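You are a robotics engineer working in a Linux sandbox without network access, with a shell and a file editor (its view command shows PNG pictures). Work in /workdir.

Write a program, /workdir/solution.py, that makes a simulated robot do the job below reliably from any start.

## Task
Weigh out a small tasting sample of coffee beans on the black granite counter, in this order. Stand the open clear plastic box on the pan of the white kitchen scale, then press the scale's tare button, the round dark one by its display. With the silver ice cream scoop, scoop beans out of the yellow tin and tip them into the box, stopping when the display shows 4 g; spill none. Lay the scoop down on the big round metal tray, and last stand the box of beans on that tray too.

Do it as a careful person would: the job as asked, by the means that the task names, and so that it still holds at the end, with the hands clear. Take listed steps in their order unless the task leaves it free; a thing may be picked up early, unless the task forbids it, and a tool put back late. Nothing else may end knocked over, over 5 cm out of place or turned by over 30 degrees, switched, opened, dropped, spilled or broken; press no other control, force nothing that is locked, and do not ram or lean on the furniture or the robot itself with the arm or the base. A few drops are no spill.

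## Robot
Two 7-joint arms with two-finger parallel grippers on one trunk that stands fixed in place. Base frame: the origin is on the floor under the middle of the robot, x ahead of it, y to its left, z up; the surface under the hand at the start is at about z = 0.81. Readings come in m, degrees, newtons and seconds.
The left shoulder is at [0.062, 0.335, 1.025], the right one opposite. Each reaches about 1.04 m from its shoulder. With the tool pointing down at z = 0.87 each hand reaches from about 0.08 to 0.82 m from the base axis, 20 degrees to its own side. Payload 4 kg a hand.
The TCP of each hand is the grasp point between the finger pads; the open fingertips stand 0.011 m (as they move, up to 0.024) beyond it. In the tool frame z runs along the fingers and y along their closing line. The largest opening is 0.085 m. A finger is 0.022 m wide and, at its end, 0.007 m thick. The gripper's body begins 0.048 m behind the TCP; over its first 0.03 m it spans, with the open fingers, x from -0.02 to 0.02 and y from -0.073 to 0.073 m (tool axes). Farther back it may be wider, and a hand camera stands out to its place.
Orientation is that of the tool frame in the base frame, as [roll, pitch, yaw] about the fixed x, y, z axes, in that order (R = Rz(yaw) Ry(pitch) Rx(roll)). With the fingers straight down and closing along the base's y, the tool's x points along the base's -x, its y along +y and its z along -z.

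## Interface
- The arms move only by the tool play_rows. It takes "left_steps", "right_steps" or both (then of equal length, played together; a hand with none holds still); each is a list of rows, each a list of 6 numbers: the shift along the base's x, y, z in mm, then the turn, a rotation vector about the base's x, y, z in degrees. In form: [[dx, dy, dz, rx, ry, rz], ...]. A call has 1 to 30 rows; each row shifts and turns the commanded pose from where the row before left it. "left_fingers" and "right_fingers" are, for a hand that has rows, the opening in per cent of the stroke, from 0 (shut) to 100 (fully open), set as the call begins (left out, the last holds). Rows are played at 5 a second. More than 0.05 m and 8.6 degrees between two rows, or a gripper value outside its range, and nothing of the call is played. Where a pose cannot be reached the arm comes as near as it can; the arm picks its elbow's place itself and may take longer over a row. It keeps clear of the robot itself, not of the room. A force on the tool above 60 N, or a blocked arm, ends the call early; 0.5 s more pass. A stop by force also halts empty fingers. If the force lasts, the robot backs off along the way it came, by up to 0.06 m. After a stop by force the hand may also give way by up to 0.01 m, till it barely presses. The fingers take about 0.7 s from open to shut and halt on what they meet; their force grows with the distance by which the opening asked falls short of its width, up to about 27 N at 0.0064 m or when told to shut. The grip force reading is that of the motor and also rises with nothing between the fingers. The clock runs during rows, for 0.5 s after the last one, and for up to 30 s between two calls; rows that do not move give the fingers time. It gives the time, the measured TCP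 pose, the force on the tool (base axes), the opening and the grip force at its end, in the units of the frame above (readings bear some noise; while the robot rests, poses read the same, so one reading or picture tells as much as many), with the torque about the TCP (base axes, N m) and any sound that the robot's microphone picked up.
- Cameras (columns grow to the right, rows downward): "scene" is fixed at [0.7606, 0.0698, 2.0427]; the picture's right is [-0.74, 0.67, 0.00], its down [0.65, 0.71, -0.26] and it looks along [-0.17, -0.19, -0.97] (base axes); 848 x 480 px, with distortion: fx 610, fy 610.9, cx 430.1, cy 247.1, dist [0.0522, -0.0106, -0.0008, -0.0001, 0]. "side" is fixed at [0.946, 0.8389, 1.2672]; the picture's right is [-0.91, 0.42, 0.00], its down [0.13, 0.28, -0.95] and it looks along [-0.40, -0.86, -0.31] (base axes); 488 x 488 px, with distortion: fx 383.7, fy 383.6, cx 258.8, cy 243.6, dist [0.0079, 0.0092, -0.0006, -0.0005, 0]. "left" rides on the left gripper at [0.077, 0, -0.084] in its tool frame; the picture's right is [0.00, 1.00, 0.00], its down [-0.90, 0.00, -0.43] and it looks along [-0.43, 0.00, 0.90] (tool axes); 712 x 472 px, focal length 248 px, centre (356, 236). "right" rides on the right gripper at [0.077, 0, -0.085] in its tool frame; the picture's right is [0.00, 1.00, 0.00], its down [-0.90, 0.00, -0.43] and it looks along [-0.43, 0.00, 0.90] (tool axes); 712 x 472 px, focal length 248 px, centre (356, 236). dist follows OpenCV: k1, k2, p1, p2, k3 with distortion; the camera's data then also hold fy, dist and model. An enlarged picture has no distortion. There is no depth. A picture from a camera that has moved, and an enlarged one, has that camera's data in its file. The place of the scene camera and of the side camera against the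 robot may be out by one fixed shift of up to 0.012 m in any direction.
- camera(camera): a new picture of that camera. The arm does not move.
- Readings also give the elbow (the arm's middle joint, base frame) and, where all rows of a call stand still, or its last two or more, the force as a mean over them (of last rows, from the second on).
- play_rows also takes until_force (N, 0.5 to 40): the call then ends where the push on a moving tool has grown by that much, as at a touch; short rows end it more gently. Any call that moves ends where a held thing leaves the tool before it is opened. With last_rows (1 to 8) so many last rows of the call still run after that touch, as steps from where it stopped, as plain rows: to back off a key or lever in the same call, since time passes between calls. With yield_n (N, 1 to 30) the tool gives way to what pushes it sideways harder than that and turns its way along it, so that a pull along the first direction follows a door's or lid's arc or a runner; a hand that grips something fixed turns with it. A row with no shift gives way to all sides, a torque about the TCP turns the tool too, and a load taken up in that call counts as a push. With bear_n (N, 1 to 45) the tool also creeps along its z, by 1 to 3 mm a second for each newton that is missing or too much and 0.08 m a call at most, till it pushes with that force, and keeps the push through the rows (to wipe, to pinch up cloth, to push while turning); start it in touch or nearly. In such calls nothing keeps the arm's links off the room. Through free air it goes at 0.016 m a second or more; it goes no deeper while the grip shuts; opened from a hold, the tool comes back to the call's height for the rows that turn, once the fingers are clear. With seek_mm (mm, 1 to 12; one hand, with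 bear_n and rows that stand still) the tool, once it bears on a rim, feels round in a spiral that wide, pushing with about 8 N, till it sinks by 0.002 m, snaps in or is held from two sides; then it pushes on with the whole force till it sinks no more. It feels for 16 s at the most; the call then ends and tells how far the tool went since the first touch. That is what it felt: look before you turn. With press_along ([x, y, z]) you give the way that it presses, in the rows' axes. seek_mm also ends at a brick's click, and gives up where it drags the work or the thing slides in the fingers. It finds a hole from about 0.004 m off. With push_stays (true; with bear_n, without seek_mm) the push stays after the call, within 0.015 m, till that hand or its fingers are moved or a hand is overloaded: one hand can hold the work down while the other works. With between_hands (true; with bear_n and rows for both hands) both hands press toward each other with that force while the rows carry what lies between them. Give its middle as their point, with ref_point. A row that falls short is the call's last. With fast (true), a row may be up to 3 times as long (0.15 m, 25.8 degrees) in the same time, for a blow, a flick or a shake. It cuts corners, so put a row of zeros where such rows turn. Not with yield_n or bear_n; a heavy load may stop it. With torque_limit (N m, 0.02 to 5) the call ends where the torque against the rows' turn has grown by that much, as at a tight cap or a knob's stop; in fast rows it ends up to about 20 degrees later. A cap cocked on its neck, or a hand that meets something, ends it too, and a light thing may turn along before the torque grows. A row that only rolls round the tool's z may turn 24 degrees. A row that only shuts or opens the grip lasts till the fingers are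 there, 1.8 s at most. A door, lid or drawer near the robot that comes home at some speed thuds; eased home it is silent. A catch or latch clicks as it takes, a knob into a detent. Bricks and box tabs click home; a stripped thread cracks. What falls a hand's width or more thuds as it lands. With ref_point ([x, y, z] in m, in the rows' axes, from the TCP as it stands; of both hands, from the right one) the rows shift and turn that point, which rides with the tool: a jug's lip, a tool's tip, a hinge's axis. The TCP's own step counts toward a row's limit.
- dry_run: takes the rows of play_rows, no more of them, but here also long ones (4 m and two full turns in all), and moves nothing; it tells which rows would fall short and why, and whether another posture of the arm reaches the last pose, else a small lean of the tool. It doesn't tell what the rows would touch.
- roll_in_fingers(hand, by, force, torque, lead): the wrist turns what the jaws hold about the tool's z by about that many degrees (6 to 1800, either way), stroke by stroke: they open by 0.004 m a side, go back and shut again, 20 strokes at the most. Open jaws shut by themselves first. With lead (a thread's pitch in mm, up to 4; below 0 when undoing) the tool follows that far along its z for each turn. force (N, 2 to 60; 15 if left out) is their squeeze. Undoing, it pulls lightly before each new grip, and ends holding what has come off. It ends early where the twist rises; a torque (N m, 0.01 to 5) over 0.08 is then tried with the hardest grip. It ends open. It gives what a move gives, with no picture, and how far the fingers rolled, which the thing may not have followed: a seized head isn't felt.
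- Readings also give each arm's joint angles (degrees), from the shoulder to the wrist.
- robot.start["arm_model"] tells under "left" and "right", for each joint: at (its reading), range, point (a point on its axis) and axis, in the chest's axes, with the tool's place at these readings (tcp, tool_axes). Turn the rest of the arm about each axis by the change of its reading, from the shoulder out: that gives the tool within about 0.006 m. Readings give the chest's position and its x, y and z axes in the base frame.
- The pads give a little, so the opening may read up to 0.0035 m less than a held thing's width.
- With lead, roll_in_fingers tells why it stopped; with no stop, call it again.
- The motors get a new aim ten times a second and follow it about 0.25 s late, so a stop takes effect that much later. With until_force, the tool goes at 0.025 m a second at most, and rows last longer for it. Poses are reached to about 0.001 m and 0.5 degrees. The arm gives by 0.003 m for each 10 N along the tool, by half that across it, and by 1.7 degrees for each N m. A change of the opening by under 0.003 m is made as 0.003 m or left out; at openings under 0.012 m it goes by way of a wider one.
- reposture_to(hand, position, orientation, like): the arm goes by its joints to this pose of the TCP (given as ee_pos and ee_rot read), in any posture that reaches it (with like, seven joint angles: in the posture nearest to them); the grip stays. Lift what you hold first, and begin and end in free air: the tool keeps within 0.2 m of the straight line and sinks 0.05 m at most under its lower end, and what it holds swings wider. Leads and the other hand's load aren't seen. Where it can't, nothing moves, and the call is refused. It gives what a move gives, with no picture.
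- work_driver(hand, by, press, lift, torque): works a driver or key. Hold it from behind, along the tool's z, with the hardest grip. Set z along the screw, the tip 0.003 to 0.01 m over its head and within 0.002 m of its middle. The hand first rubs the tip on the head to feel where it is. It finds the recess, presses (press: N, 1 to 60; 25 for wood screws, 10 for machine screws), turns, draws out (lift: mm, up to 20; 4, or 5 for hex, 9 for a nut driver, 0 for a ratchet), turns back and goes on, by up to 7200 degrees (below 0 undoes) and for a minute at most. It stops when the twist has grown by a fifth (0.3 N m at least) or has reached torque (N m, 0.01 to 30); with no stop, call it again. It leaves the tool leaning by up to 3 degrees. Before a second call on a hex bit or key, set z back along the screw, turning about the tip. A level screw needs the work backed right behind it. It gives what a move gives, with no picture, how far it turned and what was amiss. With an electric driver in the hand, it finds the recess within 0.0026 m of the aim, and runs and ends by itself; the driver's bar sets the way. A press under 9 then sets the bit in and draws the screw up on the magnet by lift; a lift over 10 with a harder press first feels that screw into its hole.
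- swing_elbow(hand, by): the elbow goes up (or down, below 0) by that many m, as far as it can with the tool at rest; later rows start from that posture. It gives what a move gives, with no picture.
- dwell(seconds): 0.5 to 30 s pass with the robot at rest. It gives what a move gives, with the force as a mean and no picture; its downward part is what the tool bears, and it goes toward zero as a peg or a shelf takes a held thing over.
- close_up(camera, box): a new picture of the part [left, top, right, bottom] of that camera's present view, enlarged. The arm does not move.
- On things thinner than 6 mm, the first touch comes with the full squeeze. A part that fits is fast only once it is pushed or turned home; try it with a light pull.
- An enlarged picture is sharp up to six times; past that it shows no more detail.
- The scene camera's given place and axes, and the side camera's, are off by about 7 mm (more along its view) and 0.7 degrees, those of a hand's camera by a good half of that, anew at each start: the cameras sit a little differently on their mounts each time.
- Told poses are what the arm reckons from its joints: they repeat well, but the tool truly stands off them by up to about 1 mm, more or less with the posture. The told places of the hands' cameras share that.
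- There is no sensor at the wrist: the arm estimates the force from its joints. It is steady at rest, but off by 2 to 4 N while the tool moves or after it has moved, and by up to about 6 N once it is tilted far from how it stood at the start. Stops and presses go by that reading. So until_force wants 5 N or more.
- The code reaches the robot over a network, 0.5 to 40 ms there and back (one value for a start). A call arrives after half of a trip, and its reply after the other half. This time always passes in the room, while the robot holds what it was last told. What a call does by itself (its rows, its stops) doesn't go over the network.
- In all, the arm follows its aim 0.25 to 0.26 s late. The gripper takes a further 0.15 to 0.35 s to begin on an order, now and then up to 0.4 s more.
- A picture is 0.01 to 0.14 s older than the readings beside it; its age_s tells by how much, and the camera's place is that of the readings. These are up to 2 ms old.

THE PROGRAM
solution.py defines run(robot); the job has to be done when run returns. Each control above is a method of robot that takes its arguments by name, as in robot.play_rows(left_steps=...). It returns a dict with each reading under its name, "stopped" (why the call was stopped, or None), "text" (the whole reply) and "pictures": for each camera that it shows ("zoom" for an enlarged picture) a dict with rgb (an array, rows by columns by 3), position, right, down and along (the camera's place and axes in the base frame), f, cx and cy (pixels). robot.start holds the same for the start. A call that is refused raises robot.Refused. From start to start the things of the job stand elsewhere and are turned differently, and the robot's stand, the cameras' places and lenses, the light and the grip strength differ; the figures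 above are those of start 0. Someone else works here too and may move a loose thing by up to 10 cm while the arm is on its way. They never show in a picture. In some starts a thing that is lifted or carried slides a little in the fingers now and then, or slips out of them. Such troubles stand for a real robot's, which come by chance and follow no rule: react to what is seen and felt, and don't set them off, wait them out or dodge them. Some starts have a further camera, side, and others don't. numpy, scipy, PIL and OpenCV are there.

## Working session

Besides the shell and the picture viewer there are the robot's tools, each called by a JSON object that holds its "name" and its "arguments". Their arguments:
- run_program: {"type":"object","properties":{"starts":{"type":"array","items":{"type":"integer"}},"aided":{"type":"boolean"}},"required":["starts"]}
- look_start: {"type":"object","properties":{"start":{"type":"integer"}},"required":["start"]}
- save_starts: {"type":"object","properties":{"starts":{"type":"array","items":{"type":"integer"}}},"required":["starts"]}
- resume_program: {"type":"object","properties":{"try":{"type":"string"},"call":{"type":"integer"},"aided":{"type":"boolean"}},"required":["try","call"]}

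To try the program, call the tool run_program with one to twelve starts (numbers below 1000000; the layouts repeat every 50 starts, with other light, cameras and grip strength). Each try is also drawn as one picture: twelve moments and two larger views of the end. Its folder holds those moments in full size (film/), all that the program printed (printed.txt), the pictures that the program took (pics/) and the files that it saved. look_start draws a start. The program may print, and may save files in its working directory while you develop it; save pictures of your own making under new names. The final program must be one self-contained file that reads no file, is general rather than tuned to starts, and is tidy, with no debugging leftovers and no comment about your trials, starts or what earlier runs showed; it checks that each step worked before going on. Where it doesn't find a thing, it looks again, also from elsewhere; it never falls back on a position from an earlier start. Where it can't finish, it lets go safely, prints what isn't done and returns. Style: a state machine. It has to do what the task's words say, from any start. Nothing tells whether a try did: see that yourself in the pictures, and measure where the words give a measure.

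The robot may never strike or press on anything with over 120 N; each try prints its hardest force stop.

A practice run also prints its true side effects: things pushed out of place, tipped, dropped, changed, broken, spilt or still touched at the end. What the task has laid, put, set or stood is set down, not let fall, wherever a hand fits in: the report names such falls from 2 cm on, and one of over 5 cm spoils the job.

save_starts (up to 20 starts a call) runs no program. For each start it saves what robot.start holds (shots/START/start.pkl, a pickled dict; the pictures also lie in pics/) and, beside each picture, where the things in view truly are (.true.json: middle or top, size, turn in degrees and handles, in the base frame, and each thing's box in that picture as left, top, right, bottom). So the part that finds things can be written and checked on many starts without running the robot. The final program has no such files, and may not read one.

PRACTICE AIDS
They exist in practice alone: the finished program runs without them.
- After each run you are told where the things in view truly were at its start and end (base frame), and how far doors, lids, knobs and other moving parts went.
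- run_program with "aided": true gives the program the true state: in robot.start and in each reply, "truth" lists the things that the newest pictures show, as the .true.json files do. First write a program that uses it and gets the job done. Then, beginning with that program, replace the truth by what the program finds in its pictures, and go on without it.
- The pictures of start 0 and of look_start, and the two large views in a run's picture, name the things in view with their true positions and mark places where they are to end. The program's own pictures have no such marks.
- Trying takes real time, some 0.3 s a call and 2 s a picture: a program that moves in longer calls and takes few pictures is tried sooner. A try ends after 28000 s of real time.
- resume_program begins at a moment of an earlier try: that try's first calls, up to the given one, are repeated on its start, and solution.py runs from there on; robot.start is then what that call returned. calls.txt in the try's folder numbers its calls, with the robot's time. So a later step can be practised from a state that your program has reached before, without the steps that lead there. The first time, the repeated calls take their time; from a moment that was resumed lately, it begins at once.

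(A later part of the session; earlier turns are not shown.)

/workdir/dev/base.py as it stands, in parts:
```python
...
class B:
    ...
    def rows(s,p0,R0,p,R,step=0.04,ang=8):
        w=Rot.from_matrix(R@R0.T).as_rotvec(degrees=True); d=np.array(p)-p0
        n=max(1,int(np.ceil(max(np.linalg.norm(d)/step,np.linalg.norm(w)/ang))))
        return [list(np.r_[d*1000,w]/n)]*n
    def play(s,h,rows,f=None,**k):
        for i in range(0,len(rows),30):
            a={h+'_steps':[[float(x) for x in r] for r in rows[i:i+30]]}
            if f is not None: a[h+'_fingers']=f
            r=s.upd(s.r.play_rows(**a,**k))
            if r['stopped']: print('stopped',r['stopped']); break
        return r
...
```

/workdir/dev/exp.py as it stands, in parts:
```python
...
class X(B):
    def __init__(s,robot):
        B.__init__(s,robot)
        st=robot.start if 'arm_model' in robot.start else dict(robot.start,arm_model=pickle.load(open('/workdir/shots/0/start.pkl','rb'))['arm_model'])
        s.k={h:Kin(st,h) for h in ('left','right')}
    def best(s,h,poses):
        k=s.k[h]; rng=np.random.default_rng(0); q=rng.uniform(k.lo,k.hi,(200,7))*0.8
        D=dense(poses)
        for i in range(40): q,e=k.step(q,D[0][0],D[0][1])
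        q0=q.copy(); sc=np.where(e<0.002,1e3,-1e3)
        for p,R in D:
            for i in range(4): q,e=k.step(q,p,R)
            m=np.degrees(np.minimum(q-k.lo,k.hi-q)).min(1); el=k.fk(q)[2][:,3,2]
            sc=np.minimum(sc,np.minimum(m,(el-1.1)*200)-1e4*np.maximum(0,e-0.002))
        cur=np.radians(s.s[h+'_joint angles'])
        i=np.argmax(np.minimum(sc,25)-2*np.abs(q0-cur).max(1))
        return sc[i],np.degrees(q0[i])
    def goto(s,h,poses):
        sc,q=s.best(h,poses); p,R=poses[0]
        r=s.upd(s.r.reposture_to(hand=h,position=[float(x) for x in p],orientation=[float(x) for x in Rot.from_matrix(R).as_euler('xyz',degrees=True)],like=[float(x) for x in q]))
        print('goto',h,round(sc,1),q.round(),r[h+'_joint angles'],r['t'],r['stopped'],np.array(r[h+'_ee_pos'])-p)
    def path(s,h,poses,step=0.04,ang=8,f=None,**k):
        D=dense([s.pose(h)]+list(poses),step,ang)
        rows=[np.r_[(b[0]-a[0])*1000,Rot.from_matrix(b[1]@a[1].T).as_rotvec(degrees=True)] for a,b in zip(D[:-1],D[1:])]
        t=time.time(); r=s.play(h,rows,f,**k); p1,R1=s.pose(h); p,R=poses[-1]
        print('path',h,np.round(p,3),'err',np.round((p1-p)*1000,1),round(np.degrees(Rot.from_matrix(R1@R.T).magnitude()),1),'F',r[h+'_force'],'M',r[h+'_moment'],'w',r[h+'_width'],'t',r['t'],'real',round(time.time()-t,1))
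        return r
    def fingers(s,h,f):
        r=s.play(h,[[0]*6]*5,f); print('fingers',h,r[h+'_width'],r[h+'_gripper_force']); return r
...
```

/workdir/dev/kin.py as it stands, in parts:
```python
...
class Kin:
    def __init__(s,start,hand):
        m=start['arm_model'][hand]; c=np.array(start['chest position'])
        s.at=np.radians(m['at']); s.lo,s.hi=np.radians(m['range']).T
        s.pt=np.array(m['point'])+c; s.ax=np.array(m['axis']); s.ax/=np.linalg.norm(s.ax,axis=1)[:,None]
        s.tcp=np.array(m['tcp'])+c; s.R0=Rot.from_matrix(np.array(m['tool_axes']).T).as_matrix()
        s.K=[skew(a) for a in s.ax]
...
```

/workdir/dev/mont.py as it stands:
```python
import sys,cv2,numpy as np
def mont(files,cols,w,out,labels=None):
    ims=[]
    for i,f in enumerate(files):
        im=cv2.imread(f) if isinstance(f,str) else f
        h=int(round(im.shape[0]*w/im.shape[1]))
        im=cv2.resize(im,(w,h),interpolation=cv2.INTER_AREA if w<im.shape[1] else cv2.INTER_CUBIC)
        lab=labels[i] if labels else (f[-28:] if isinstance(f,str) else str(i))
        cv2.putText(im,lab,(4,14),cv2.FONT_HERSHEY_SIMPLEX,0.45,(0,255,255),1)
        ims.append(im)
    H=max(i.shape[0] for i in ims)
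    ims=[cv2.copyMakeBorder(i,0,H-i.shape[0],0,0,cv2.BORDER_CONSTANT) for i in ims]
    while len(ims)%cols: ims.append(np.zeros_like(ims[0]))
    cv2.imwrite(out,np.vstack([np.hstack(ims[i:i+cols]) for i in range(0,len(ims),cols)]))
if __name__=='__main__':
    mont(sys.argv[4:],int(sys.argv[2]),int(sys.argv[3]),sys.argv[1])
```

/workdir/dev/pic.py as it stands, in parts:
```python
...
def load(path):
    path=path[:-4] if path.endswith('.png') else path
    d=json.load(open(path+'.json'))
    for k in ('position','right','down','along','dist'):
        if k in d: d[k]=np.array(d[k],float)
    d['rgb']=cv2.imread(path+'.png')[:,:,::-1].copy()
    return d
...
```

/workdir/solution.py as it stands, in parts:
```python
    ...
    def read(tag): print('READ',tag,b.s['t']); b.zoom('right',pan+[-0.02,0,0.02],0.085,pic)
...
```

View /tmp/m1.png

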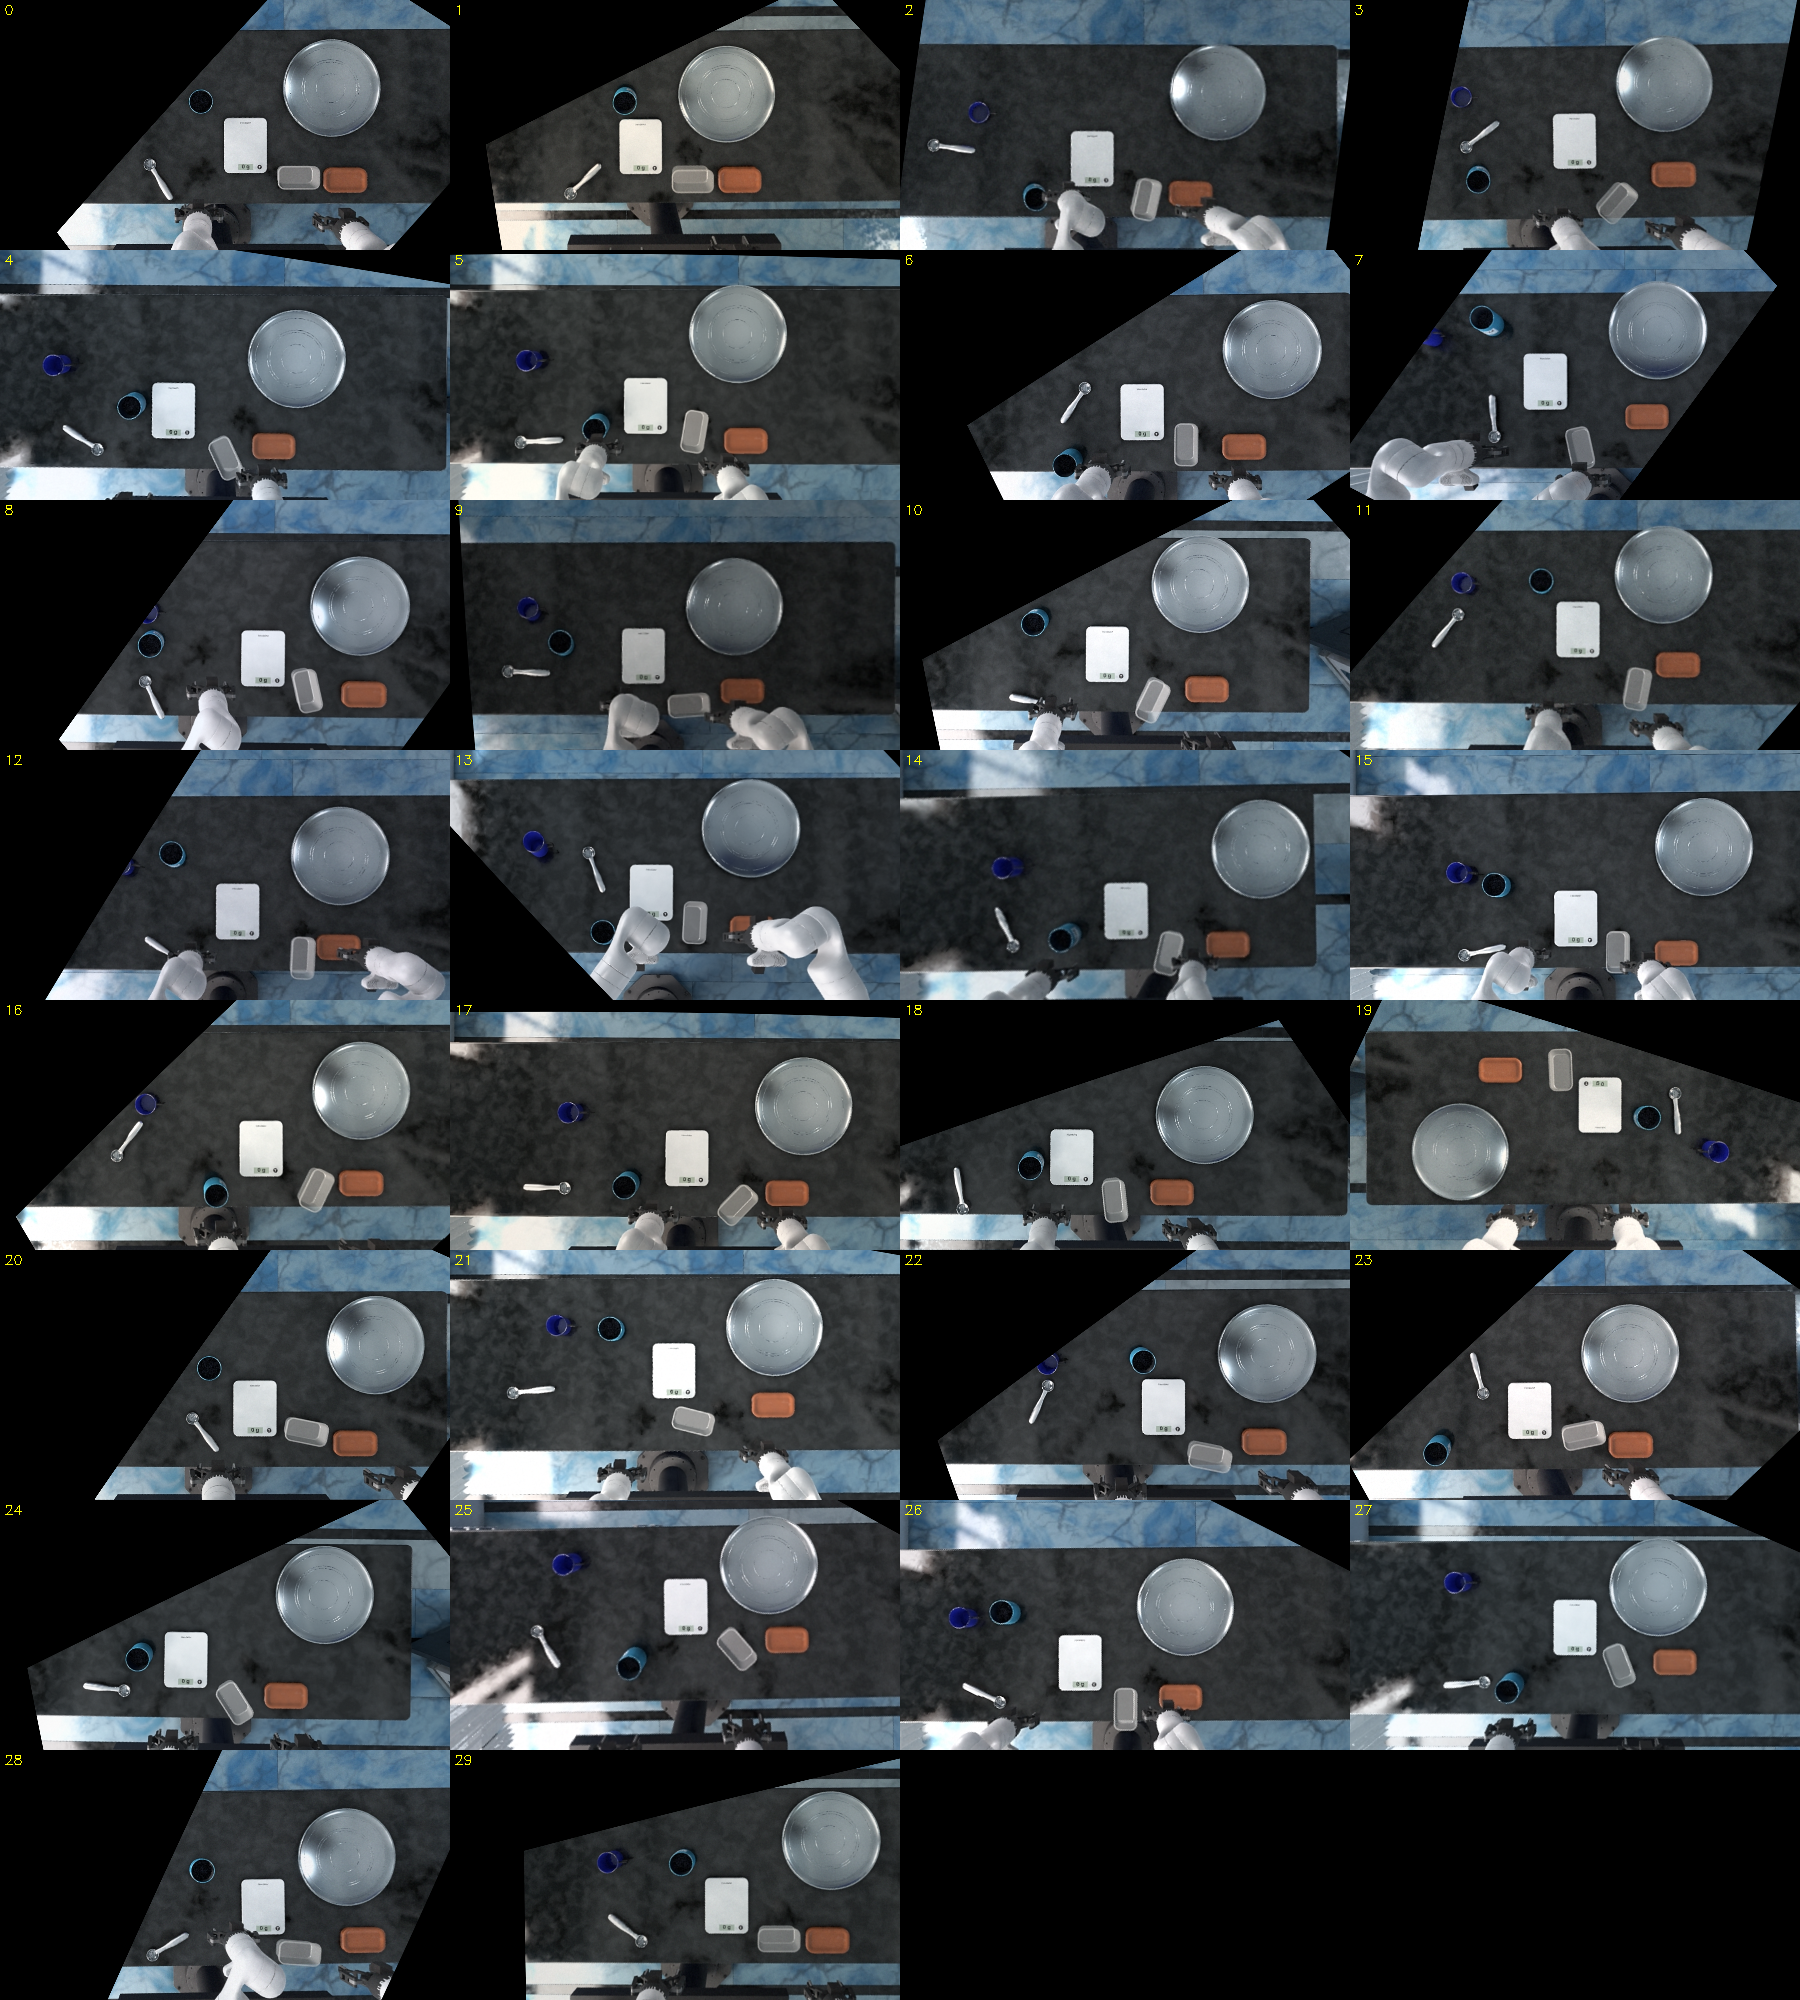

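View /tmp/m2.png

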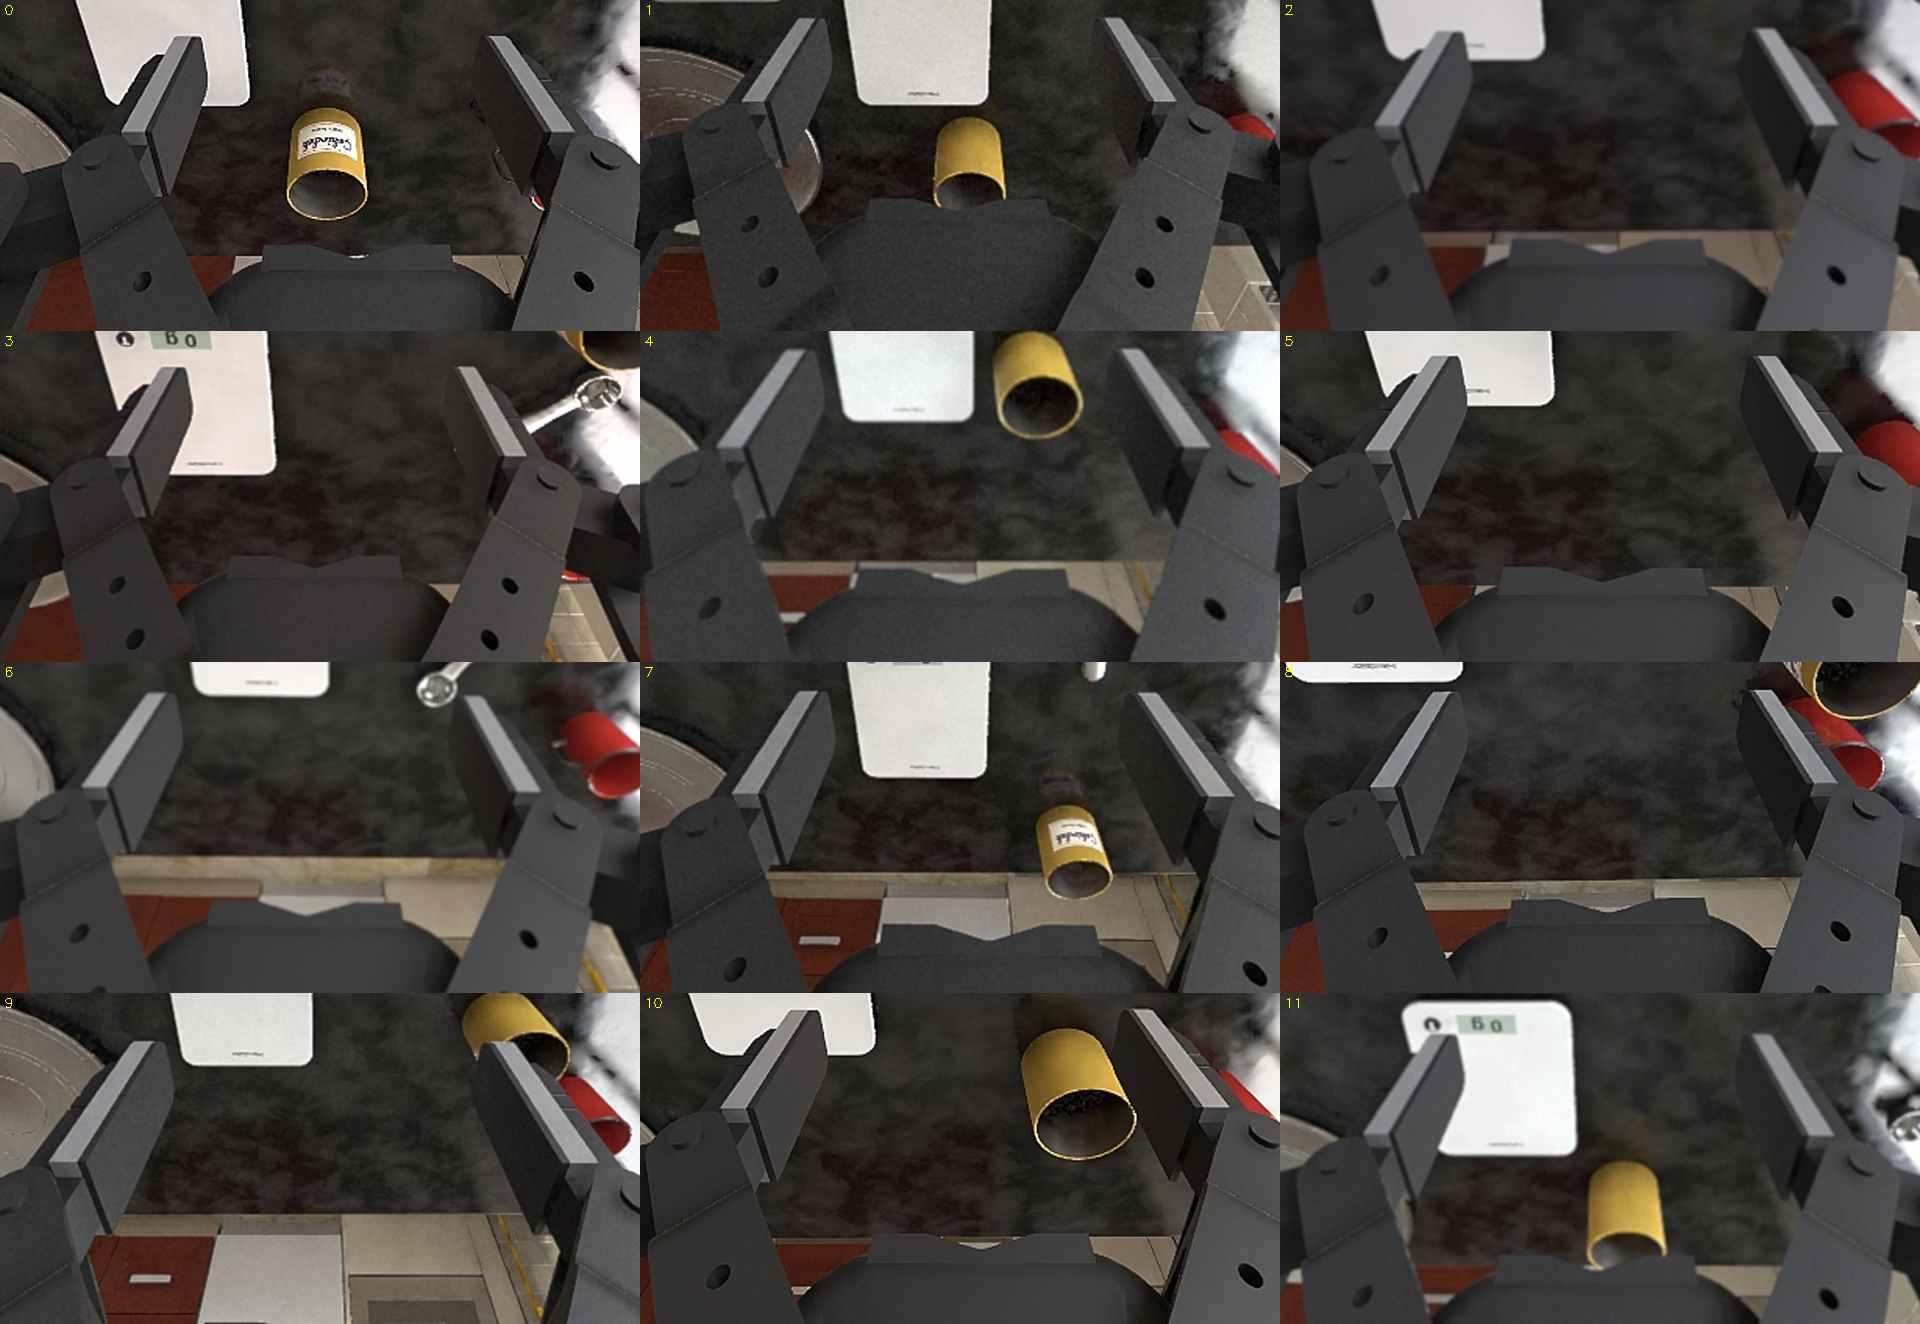

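```bash
mkdir -p /workdir/dev/src; cd /workdir/dev/src; cat > 10_head.py <<'EOF'
"""Weigh out 4 g of coffee beans.

A state machine (class Job) stands the box on the scale, tares it, scoops beans from the tin into
the box until the display shows 4 g, and puts the scoop and then the box on the tray.

Lengths are in metres and angles in degrees.  Poses are 4 x 4 matrices in the base frame.  A thing's
frame lies under its middle, on the surface that it stands on.
"""
from dataclasses import dataclass, replace
from itertools import product

import cv2
import numpy as np
from scipy.optimize import least_squares
from scipy.spatial.transform import Rotation

COUNTER = 0.81
TARGET_GRAMS = 4


class Trouble(Exception):
    """A step did not work; it may be tried again."""


class Dropped(Trouble):
    """The held thing left the fingers."""


# ---------------------------------------------------------------------------------------- geometry

def shift(x=0.0, y=0.0, z=0.0):
    pose = np.eye(4)
    pose[:3, 3] = x, y, z
    return pose


def turn(axis, degrees):
    i, j = {'x': (1, 2), 'y': (2, 0), 'z': (0, 1)}[axis]
    pose = np.eye(4)
    pose[i, i] = pose[j, j] = np.cos(np.radians(degrees))
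    pose[j, i] = np.sin(np.radians(degrees))
    pose[i, j] = -pose[j, i]
    return pose


def standing(x, y, yaw=0.0, z=COUNTER):
    return shift(x, y, z) @ turn('z', yaw)


def raised(pose, by):
    return shift(z=by) @ pose


def at_height(pose, z):
    return raised(pose, z - pose[2, 3])


def yaw_of(pose):
    return np.degrees(np.arctan2(pose[1, 0], pose[0, 0]))


def wrapped(degrees, period=360):
    return (degrees + period / 2) % period - period / 2


def apply(pose, points):
    return np.asarray(points) @ np.swapaxes(pose[..., :3, :3], -1, -2) + pose[..., None, :3, 3]


def rotation_vector(matrices):
    return Rotation.from_matrix(matrices[..., :3, :3]).as_rotvec(degrees=True)


def gap(a, b):
    """Distance and angle between two poses."""
    return np.linalg.norm(a[:3, 3] - b[:3, 3]), np.linalg.norm(rotation_vector(a @ np.linalg.inv(b)))


class Stretch:
    """Straight ways between pairs of poses; the part of the turn that is a yaw may go the long way round."""

    def __init__(self, start, end, long_way=False):
        self.start = start
        self.move = end[:, :3, 3] - start[:, :3, 3]
        whole = Rotation.from_matrix(end[:, :3, :3] @ np.swapaxes(start[:, :3, :3], 1, 2))
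        quaternion = whole.as_quat()
        self.yaw = wrapped(np.degrees(2 * np.arctan2(quaternion[:, 2], quaternion[:, 3])))
        self.lean = (self.about_z(-self.yaw) * whole).as_rotvec(degrees=True)
        if long_way:
            self.yaw = self.yaw - np.copysign(360, self.yaw)

    @staticmethod
    def about_z(degrees):
        return Rotation.from_rotvec(np.outer(degrees, [0, 0, 1]), degrees=True)

    def rows_needed(self, step, angle):
        turning = np.hypot(self.yaw, np.linalg.norm(self.lean, axis=1)).max() * 1.15
        return int(np.ceil(max(np.linalg.norm(self.move, axis=1).max() / step, turning / angle, 1e-6)))

    def at(self, part):
        poses = self.start.copy()
        rotation = self.about_z(self.yaw * part) * Rotation.from_rotvec(self.lean * part, degrees=True)
        poses[:, :3, :3] = rotation.as_matrix() @ poses[:, :3, :3]
        poses[:, :3, 3] += self.move * part
        return poses


@dataclass(frozen=True)
class Block:
    """An upright block with rounded corners: the room that a thing takes."""
    length: float
    width: float
    corner: float
    height: float
    pose: np.ndarray = None

    def at(self, pose):
        return replace(self, pose=pose)

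    def side_distance(self, points):
        local = np.abs((points[..., :2] - self.pose[:2, 3]) @ self.pose[:2, :2])
        beyond = local - [self.length / 2 - self.corner, self.width / 2 - self.corner]
        return np.linalg.norm(np.maximum(beyond, 0), axis=-1) + np.minimum(beyond.max(-1), 0) - self.corner

    def distance(self, points):
        side, above = self.side_distance(points), points[..., 2] - self.pose[2, 3] - self.height
        return np.hypot(np.maximum(side, 0), np.maximum(above, 0)) + np.minimum(np.maximum(side, above), 0)

    def outline(self, spacing):
        """Points round the top edge and their outward normals, in the block's frame."""
        angles = np.radians((np.arange(4)[:, None] * 90 + np.linspace(0, 90, 25)).ravel())
        normals = np.c_[np.cos(angles), np.sin(angles)]
        quadrant = np.repeat([[1, 1], [-1, 1], [-1, -1], [1, -1]], 25, axis=0)
        points = quadrant * [self.length / 2 - self.corner, self.width / 2 - self.corner] + self.corner * normals
        closed = np.c_[points, normals][np.r_[:100, 0]]
        along = np.r_[0, np.cumsum(np.linalg.norm(np.diff(closed[:, :2], axis=0), axis=1))]
        even = np.linspace(0, along[-1], 4 * round(along[-1] / spacing / 4), endpoint=False)
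        return tuple(np.split(np.column_stack([np.interp(even, along, column) for column in closed.T]), 2, axis=1))


EOF
cat > 40_arm.py <<'EOF'
# -------------------------------------------------------------------------------------------- arms

# Longest row (m, degrees) of each pace.
QUICK, STEADY, SLOW = (0.09, 18), (0.04, 8), (0.012, 5)

# Balls (x, y, z, radius) that cover the gripper, its camera and the wrist, in the tool frame.
TOOL_BALLS = np.array([
    [0, 0.025, -0.002, 0.013], [0, -0.025, -0.002, 0.013], [0, 0.04, -0.055, 0.028], [0, -0.04, -0.055, 0.028],
    [0, 0, -0.1, 0.042], [0, 0, -0.15, 0.046], [0, 0, -0.2, 0.049], [0, 0, -0.255, 0.052], [0, 0, -0.31, 0.055],
    [0.077, 0, -0.1, 0.03], [0.055, 0, -0.165, 0.042]])
TRUNK = Block(0.2, 0.42, 0.05, 1.7, shift())
UPRIGHT_POSTURE = [0, 20, -20, 80, 0, 85, 100]
ENOUGH_SLACK = 0.3


class Arm:
    """One arm: its model, a forecast of how it will follow rows, and its moves."""

    def __init__(self, body, name):
        self.body, self.name = body, name
        self.side = 1 if name == 'left' else -1
        model = body.readings['arm_model'][name]
        chest = np.eye(4)
        chest[:3, :3], chest[:3, 3] = np.transpose(body.readings['chest axes']), body.readings['chest position']
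        self.rest = np.radians(model['at'])
        self.lowest, self.highest = np.radians(model['range']).T
        self.points = apply(chest, model['point'])
        self.axes = np.array(model['axis']) @ chest[:3, :3].T
        self.axes /= np.linalg.norm(self.axes, axis=1, keepdims=True)
        self.crosses = np.cross(np.eye(3), self.axes[:, None])
        tool = shift(*model['tcp'])
        tool[:3, :3] = Rotation.from_matrix(np.transpose(model['tool_axes'])).as_matrix()
        self.tool = chest @ tool
        self.shoulder = self.points[1]
        self.home = standing(0.24, self.side * 0.5, -self.side * 80, COUNTER + 0.3) @ DOWN
        self.holding = None
        self.grip = None

    @property
    def pose(self):
        pose = shift(*self.body.readings[self.name + '_ee_pos'])
        pose[:3, :3] = Rotation.from_euler('xyz', self.body.readings[self.name + '_ee_rot'], degrees=True).as_matrix()
        return pose

    @property
    def joints(self):
        return np.radians([self.body.readings[self.name + '_joint angles']])

    @property
    def width(self):
        return self.body.readings[self.name + '_width']

    def forward(self, joints):
        """Tool poses, and each joint's point and axis, for rows of joint angles."""
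        moved = np.tile(np.eye(4), (len(joints), 1, 1))
        points, axes = [], []
        for angle, point, axis, cross in zip((joints - self.rest).T[..., None, None], self.points, self.axes, self.crosses):
            points.append(moved[:, :3, :3] @ point + moved[:, :3, 3])
            axes.append(moved[:, :3, :3] @ axis)
            moved[:, :3, :3] = moved[:, :3, :3] @ (np.eye(3) + np.sin(angle) * cross + (1 - np.cos(angle)) * (cross @ cross))
            moved[:, :3, 3] = points[-1] - moved[:, :3, :3] @ point
        return moved @ self.tool, np.stack(points, 1), np.stack(axes, 1)

    def follow(self, joints, aims):
        """The least change of the joints toward the aims, as the robot's controller makes it."""
        tool, points, axes = self.forward(joints)
        error = np.c_[aims[:, :3, 3] - tool[:, :3, 3],
                      0.3 * np.radians(rotation_vector(aims[:, :3, :3] @ np.swapaxes(tool[:, :3, :3], 1, 2)))]
        effect = np.concatenate([np.cross(axes, tool[:, None, :3, 3] - points), 0.3 * axes], 2)
        change = (effect @ np.linalg.solve(np.swapaxes(effect, 1, 2) @ effect + 4e-4 * np.eye(6), error[..., None]))[..., 0]
        change *= np.minimum(1, 0.5 / (np.abs(change).max(1, keepdims=True) + 1e-9))
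        return np.clip(joints + change, self.lowest, self.highest)

    def balls(self, joints):
        """Centres and radii of balls that cover the arm from the upper arm on, and the tool poses."""
        tool, points, _ = self.forward(joints)
        elbow, wrist = points[:, 3], tool[:, :3, 3] - 0.31 * tool[:, :3, 2]
        links = [(self.shoulder + 2 * elbow) / 3, elbow] + [elbow + part * (wrist - elbow) for part in (0.25, 0.5, 0.75)]
        centres = np.concatenate([apply(tool, TOOL_BALLS[:, :3]), np.stack(links, 1)], 1)
        return centres, np.r_[TOOL_BALLS[:, 3], [0.055] * 5], tool

    def slack(self, joints, aims, blocks, other):
        """Room to spare, at most 2, in tens of degrees for the joints and centimetres for the links."""
        centres, radii, tool = self.balls(joints)
        miss = np.linalg.norm(tool[:, :3] - aims[:, :3], axis=1) @ [0.2, 0.2, 0.2, 1]
        room = (centres[..., 2] - COUNTER - radii).min(1)
        for block in blocks:
            room = np.minimum(room, (block.distance(centres) - radii).min(1))
        room = np.minimum(room, (TRUNK.distance(centres[:, :-5]) - radii[:-5]).min(1))
        if other is not None:
            apart = np.linalg.norm(centres[:, :, None] - other[0][0], axis=-1) - radii[:, None] - other[1]
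            room = np.minimum(room, apart.min((1, 2)) - 0.015)
        limits = np.degrees(np.minimum(joints - self.lowest, self.highest - joints)).min(1)
        return np.minimum.reduce([np.full(len(joints), 2.0), limits / 10, room / 0.01, (0.012 - miss) / 0.004])

    def forecast(self, routes, blocks=(), joints=None, alone=False):
        """Follows routes of key poses in thought.

        Gives each route's least slack, the joints at its end, and which of its stretches yaw the long way round.
        """
        routes = np.asarray(routes)
        count = len(routes)
        joints = np.broadcast_to(self.joints if joints is None else joints, (count, 7)).copy()
        partner = self.body.other(self)
        other = None if alone else partner.balls(partner.joints)
        least, last, long_ways = np.full(count, 2.0), self.forward(joints)[0], []
        for key in np.swapaxes(routes, 0, 1):
            ends, slack = self.run_through(Stretch(last, key), joints, blocks, other)
            long_way = np.zeros(count, bool)
            doubtful = np.flatnonzero((slack < 1) & (least > -1) & (np.abs(Stretch(last, key).yaw) > 30))
            if len(doubtful):
                stretch = Stretch(last[doubtful], key[doubtful], True)
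                other_ends, other_slack = self.run_through(stretch, joints[doubtful], blocks, other)
                better = other_slack > slack[doubtful] + 0.3
                chosen = doubtful[better]
                ends[chosen], slack[chosen], long_way[chosen] = other_ends[better], other_slack[better], True
            joints, least, last = ends, np.minimum(least, slack), key
            long_ways.append(long_way)
        return least, joints, np.transpose(long_ways)

    def run_through(self, stretch, joints, blocks, other):
        least = np.full(len(joints), 2.0)
        steps = stretch.rows_needed(0.05, 14)
        allowed = np.minimum(0, self.slack(joints, stretch.start, blocks, other) - 1)
        for step in range(1, steps + 1):
            aims = stretch.at(step / steps)
            joints = self.follow(self.follow(joints, aims), aims)
            least = np.minimum(least, self.slack(joints, aims, blocks, other) - allowed * (1 - step / steps))
        return joints, least

    def play(self, rows, fingers=None, **options):
        """Plays rows; tells why the robot stopped, if it did."""
        if fingers is not None:
            options[self.name + '_fingers'] = fingers
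        for first in range(0, len(rows), 30):
            steps = {self.name + '_steps': np.asarray(rows[first:first + 30], float).tolist()}
            stopped = self.body.call('play_rows', **steps, **options)['stopped']
            if stopped:
                return stopped
        return None

    def rows_to(self, keys, pace, eased=False):
        poses = [self.pose]
        for key, long_way in zip(keys, self.forecast([keys], alone=True)[2][0]):
            stretch = Stretch(poses[-1][None], key[None], long_way)
            count = stretch.rows_needed(*pace)
            if eased:
                parts = (1 - np.cos(np.linspace(0, np.pi, int(count * 1.6) + 3)[1:])) / 2
            else:
                parts = np.arange(1, count + 1) / count
            poses += [stretch.at(part)[0] for part in parts]
        poses = np.array(poses)
        return np.c_[1000 * np.diff(poses[:, :3, 3], axis=0), rotation_vector(poses[1:] @ np.linalg.inv(poses[:-1]))]

    def go(self, keys, pace=STEADY, fingers=None, eased=False):
        """Moves through the key poses and checks that the tool arrives with what it holds."""
        for _ in range(3):
            stopped = self.play(self.rows_to(keys, pace, eased), fingers, fast=pace is QUICK)
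            self.check_hold()
            distance, angle = gap(self.pose, keys[-1])
            if distance < 0.005 and angle < 2.5:
                return
            if stopped or distance > 0.03 or angle > 12:
                break
            keys = keys[-1:]
        raise Trouble(f'the {self.name} hand ended {distance:.3f} m and {angle:.0f} degrees from its aim ({stopped})')

    def feel_toward(self, pose, force):
        """Moves slowly until the pose or a touch; tells how far short the tool stopped."""
        self.play(self.rows_to([pose], (0.005, 4)), until_force=force)
        return gap(self.pose, pose)[0]

    def set_fingers(self, opening):
        self.play([[0] * 6], opening)

    def check_hold(self):
        if self.holding and self.width < self.holding.widths[0]:
            thing, self.holding = self.holding, None
            raise Dropped(f'the {thing.name} slipped out of the {self.name} hand')

    def settle_at_home(self):
        """Takes the resting pose with the elbow upright, from which every later route is in range."""
        orientation = Rotation.from_matrix(self.home[:3, :3]).as_euler('xyz', degrees=True)
        self.body.call('reposture_to', hand=self.name, position=self.home[:3, 3].tolist(),
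                       orientation=orientation.tolist(), like=UPRIGHT_POSTURE)


class Body:
    """The robot's readings, arms and cameras."""

    def __init__(self, robot):
        self.robot = robot
        self.readings = dict(robot.start)
        self.arms = [Arm(self, 'left'), Arm(self, 'right')]
        self.mount_errors = {}

    def other(self, arm):
        return self.arms[arm is self.arms[0]]

    def call(self, control, **arguments):
        try:
            reply = getattr(self.robot, control)(**arguments)
        except self.robot.Refused as refusal:
            raise Trouble(f'{control} was refused: {refusal}') from refusal
        self.readings.update(reply)
        return reply


EOF
cd /workdir; cat > /tmp/t.py <<'EOF'
import pickle,numpy as np,time
src=open('dev/src/10_head.py').read()+"DOWN=turn('x',180)\n"+open('dev/src/40_arm.py').read()
exec(src)
np.set_printoptions(suppress=True,precision=3,linewidth=150)
class R: pass
for s in range(30):
    r=R(); r.start=pickle.load(open(f'shots/{s}/start.pkl','rb')); b=Body(r)
    out=[]
    for a in b.arms:
        t=time.time(); sl,q,lw=a.forecast([[a.home]])
        out.append((np.degrees(a.joints[0]).round().astype(int).tolist(),round(gap(a.forward(a.joints)[0][0],a.pose)[0],4),sl.round(1),np.degrees(q[0]).round().astype(int).tolist(),lw[0]))
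    print(s,*out[0],'|',*out[1])
print(b.arms[0].points,b.arms[0].axes,b.arms[0].tool)
EOF
python3 /tmp/t.py; cat runs/013_start213/pics/*zoom.json | head -c 700; ls runs/013_start213/pics | head -5
```

```text
0 [18, 23, -22, 72, 9, 86, 140] 0.0005 [2.] [-23, -10, 17, 103, 3, 86, 119] [False] | [121, -32, 83, 88, 32, 95, 144] 0.0003 [2.] [44, -28, 53, 104, 22, 93, 87] [False]
1 [-12, 13, -42, 82, 8, 89, 151] 0.0004 [2.] [-52, -9, -6, 103, -1, 86, 125] [False] | [11, 20, -28, 72, 9, 91, 143] 0.0005 [2.] [-31, -10, 10, 103, 2, 86, 121] [False]
2 [-23, 21, -48, 81, 16, 84, 156] 0.0009 [2.] [-65, -9, -17, 102, -3, 86, 128] [False] | [-13, 19, -50, 87, 15, 81, 142] 0.0002 [2.] [-60, -9, -13, 102, -2, 86, 127] [False]
3 [0, 19, -37, 84, 12, 81, 142] 0.0006 [2.] [-43, -9, 1, 103, 0, 86, 123] [False] | [-15, 17, -51, 79, 13, 90, 145] 0.0005 [2.] [-61, -9, -14, 102, -2, 86, 127] [False]
4 [127, -39, 63, 90, 35, 106, 121] 0.0003 [1.2] [62, -40, 50, 104, 31, 102, 68] [False] | [14, 20, -24, 69, 8, 93, 143] 0.0003 [2.] [-27, -10, 14, 103, 2, 86, 120] [False]
5 [-8, 20, -26, 85, 9, 78, 161] 0.0003 [2.] [-40, -9, 3, 103, 1, 86, 123] [False] | [3, 19, -35, 78, 11, 86, 142] 0.0005 [2.] [-40, -9, 3, 103, 0, 86, 123] [False]
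6 [35, 30, -7, 47, 4, 104, 139] 0.0004 [1.9] [-3, -12, 32, 104, 6, 87, 113] [False] | [113, -36, 75, 92, 34, 96, 144] 0.0003 [2.] [46, -29, 53, 104, 23, 94, 85] [False]
7 [1, 16, -34, 73, 9, 94, 147] 0.0007 [2.] [-40, -9, 3, 103, 0, 86, 123] [False] | [14, 7, -24, 81, 3, 93, 143] 0.0005 [2.] [-24, -10, 16, 103, 3, 86, 119] [False]
8 [17, 35, -24, 56, 14, 92, 143] 0.0005 [2.] [-29, -10, 12, 103, 2, 86, 120] [False] | [119, -27, 71, 88, 26, 101, 135] 0.0005 [1.8] [52, -33, 53, 104, 26, 96, 79] [False]
9 [-1, 7, -21, 80, 2, 94, 160] 0.0002 [2.] [-33, -9, 9, 103, 1, 86, 121] [False] | [40, 11, 1, 77, 0, 92, 142] 0.0006 [2.] [7, -14, 38, 104, 9, 87, 110] [False]
10 [-29, 33, -70, 82, 31, 87, 140] 0.0001 [2.] [-106, -14, -46, 102, -10, 88, 141] [False] | [-37, 25, -84, 85, 25, 92, 134] 0.0005 [2.] [-131, 26, -120, 102, 23, 92, 89] [False]
11 [9, 20, -29, 80, 10, 82, 142] 0.0005 [2.] [-32, -9, 9, 103, 2, 86, 121] [False] | [-27, 20, -68, 82, 18, 90, 141] 0.0006 [2.] [-86, -10, -33, 102, -6, 87, 133] [False]
12 [11, 20, -26, 79, 9, 83, 143] 0.0005 [2.] [-30, -10, 11, 103, 2, 86, 121] [False] | [42, 25, 79, 87, -24, 88, -144] 0.0004 [1.5] [61, -40, 51, 104, 30, 102, 69] [ True]
13 [1, 18, -36, 79, 10, 87, 145] 0.0006 [2.] [-41, -9, 2, 103, 0, 86, 123] [False] | [0, 16, -36, 74, 10, 92, 146] 0.0004 [2.] [-42, -9, 1, 103, 0, 86, 123] [False]
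14 [4, 17, -30, 83, 9, 82, 146] 0.0005 [2.] [-36, -9, 7, 103, 1, 86, 122] [False] | [-42, 33, -82, 86, 33, 90, 141] 0.0004 [2.] [-137, 23, -121, 102, 19, 90, 95] [False]
15 [5, 18, -30, 82, 9, 82, 145] 0.0002 [2.] [-35, -9, 7, 103, 1, 86, 122] [False] | [-36, 20, -77, 84, 20, 91, 140] 0.0007 [-0.3] [-95, -11, -40, 102, -7, 87, 136] [False]
16 [29, 25, -11, 54, 5, 101, 142] 0.0004 [2.] [-9, -11, 27, 104, 5, 86, 116] [False] | [112, -33, 74, 84, 32, 104, 147] 0.0004 [1.5] [46, -29, 53, 104, 23, 94, 85] [False]
17 [34, 26, -4, 53, 2, 101, 143] 0.0004 [2.] [-1, -13, 33, 104, 7, 87, 113] [False] | [118, -37, 77, 92, 36, 96, 140] 0.0005 [2.] [48, -30, 53, 104, 24, 95, 83] [False]
18 [133, -39, 87, 91, 39, 91, 134] 0.0007 [2.] [49, -31, 53, 104, 24, 95, 82] [False] | [5, 18, -32, 78, 10, 87, 144] 0.0005 [2.] [-37, -9, 6, 103, 1, 86, 122] [False]
19 [-2, 14, -33, 84, 8, 84, 149] 0.0009 [2.] [-41, -9, 2, 103, 0, 86, 123] [False] | [2, 16, -32, 79, 9, 87, 146] 0.0007 [2.] [-38, -9, 4, 103, 1, 86, 123] [False]
20 [32, 28, -9, 50, 4, 102, 140] 0.0007 [1.9] [-5, -12, 30, 104, 6, 87, 114] [False] | [31, 17, 69, 82, -16, 91, -143] 0.0002 [2.] [50, -32, 53, 104, 25, 96, 81] [ True]
21 [6, 15, -25, 76, 6, 91, 150] 0.0004 [2.] [-31, -9, 10, 103, 2, 86, 121] [False] | [-39, 34, -82, 83, 34, 91, 139] 0.0004 [2.] [-136, 23, -120, 102, 20, 91, 94] [False]
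22 [30, 25, -10, 54, 4, 101, 142] 0.0008 [2.] [-8, -11, 28, 104, 5, 87, 115] [False] | [28, 17, 60, 84, -15, 87, -148] 0.0003 [2.] [39, -25, 52, 104, 19, 92, 91] [ True]
23 [-100, -24, -74, 88, -24, 99, -156] 0.0006 [2.] [-48, -9, -3, 103, 0, 86, 124] [ True] | [20, 22, -20, 71, 8, 88, 141] 0.0004 [2.] [-21, -10, 18, 103, 3, 86, 119] [False]
24 [-2, 15, -35, 76, 9, 91, 148] 0.0003 [2.] [-42, -9, 1, 103, 0, 86, 123] [False] | [-16, 16, -51, 79, 12, 91, 146] 0.0008 [2.] [-62, -9, -14, 102, -2, 86, 127] [False]
25 [12, 20, -26, 72, 8, 91, 144] 0.0008 [2.] [-28, -10, 12, 103, 2, 86, 120] [False] | [-34, 30, -71, 82, 28, 88, 144] 0.0005 [2.] [-105, -13, -46, 102, -10, 88, 140] [False]
26 [120, -41, 76, 96, 40, 94, 136] 0.0004 [2.] [51, -32, 53, 104, 25, 96, 80] [False] | [0, 22, -41, 84, 14, 80, 139] 0.0004 [2.] [-47, -9, -3, 103, 0, 86, 124] [False]
27 [-5, 16, -38, 87, 10, 80, 146] 0.0002 [2.] [-46, -9, -2, 103, 0, 86, 124] [False] | [-26, 11, -54, 81, 9, 93, 153] 0.0005 [2.] [-67, -9, -19, 102, -3, 86, 129] [False]
28 [24, 37, -16, 48, 9, 96, 144] 0.001 [2.] [-18, -10, 21, 103, 4, 86, 118] [False] | [-51, 32, -91, 81, 32, 98, 145] 0.0004 [2.] [-134, 24, -120, 102, 21, 91, 92] [False]
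29 [28, 34, -30, 46, 17, 103, 130] 0.0007 [1.9] [-28, -10, 13, 103, 2, 86, 120] [False] | [-2, 10, 34, 92, -6, 80, -144] 0.0002 [2.] [1, -13, 35, 104, 7, 87, 112] [ True]
[[ 0.06   0.33   0.896]
 [ 0.063  0.335  1.025]
 [ 0.169  0.286  1.2  ]
 [ 0.267  0.228  1.377]
 [ 0.393  0.07   1.426]
 [ 0.46  -0.009  1.45 ]
 [ 0.46  -0.009  1.282]] [[ 0.     0.    -1.   ]
 [ 0.467  0.884  0.   ]
 [ 0.49  -0.259  0.832]
 [ 0.773  0.571 -0.277]
 [ 0.63  -0.743  0.226]
 [ 0.763  0.647  0.   ]
 [ 0.     0.    -1.   ]] [[-1.     0.     0.     0.46 ]
 [ 0.001  1.     0.    -0.009]
 [-0.     0.    -1.     1.14 ]
 [ 0.     0.     0.     1.   ]]
{"position": [0.4582, 0.3318, 1.0751], "right": [-1.0, 0.0037, 0.0011], "down": [0.0037, 0.9984, 0.056], "along": [-0.0009, 0.056, -0.9984], "f": 1172.2, "cx": 356.0, "cy": 618.3, "age_s": 0.023}{"position": [0.4571, 0.331, 1.0743], "right": [-1.0, 0.002, -0.0037], "down": [0.0017, 0.9981, 0.0615], "along": [0.0038, 0.0615, -0.9981], "f": 1172.2, "cx": 356.0, "cy": 618.3, "age_s": 0.035}{"position": [0.6035, 0.1601, 1.0601], "right": [-0.8194, -0.5733, 0.005], "down": [-0.5722, 0.8182, 0.0571], "along": [-0.0368, 0.0439, -0.9984], "f": 1172.2, "cx": 356.0, "cy": 618.3, "age_s": 0.024}{"position": [0.5805, -0.061, 1.064], "right": [-0.2268, 0.974, 0.0038], "down": [0.8818, 0.2036, 0.4254], "a000_left.json
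000_left.png
000_right.json
000_right.png
000_scene.json
```

```bash
cd /workdir; ls runs/013_start213/pics/*.png | head -8; ls runs/00[4-8]*/pics/*.png | wc -l;  python3 - <<'EOF'
import sys,glob; sys.path.insert(0,'/workdir/dev')
from mont import mont
fs=[f for f in sorted(glob.glob('runs/00[5-9]*/pics/*.png')+glob.glob('runs/01[1-3]*/pics/*.png')) if 'zoom' not in f and '/000_' not in f and ('left' in f or 'right' in f)]
print(len(fs))
mont(fs[:48],6,330,'/tmp/m1.png',[f[5:].replace('/pics','') for f in fs[:48]])
EOF
```

```text
runs/013_start213/pics/000_left.png
runs/013_start213/pics/000_right.png
runs/013_start213/pics/000_scene.png
runs/013_start213/pics/000_side.png
runs/013_start213/pics/014_right.png
runs/013_start213/pics/025_zoom.png
runs/013_start213/pics/027_zoom.png
runs/013_start213/pics/029_zoom.png
94
35
```

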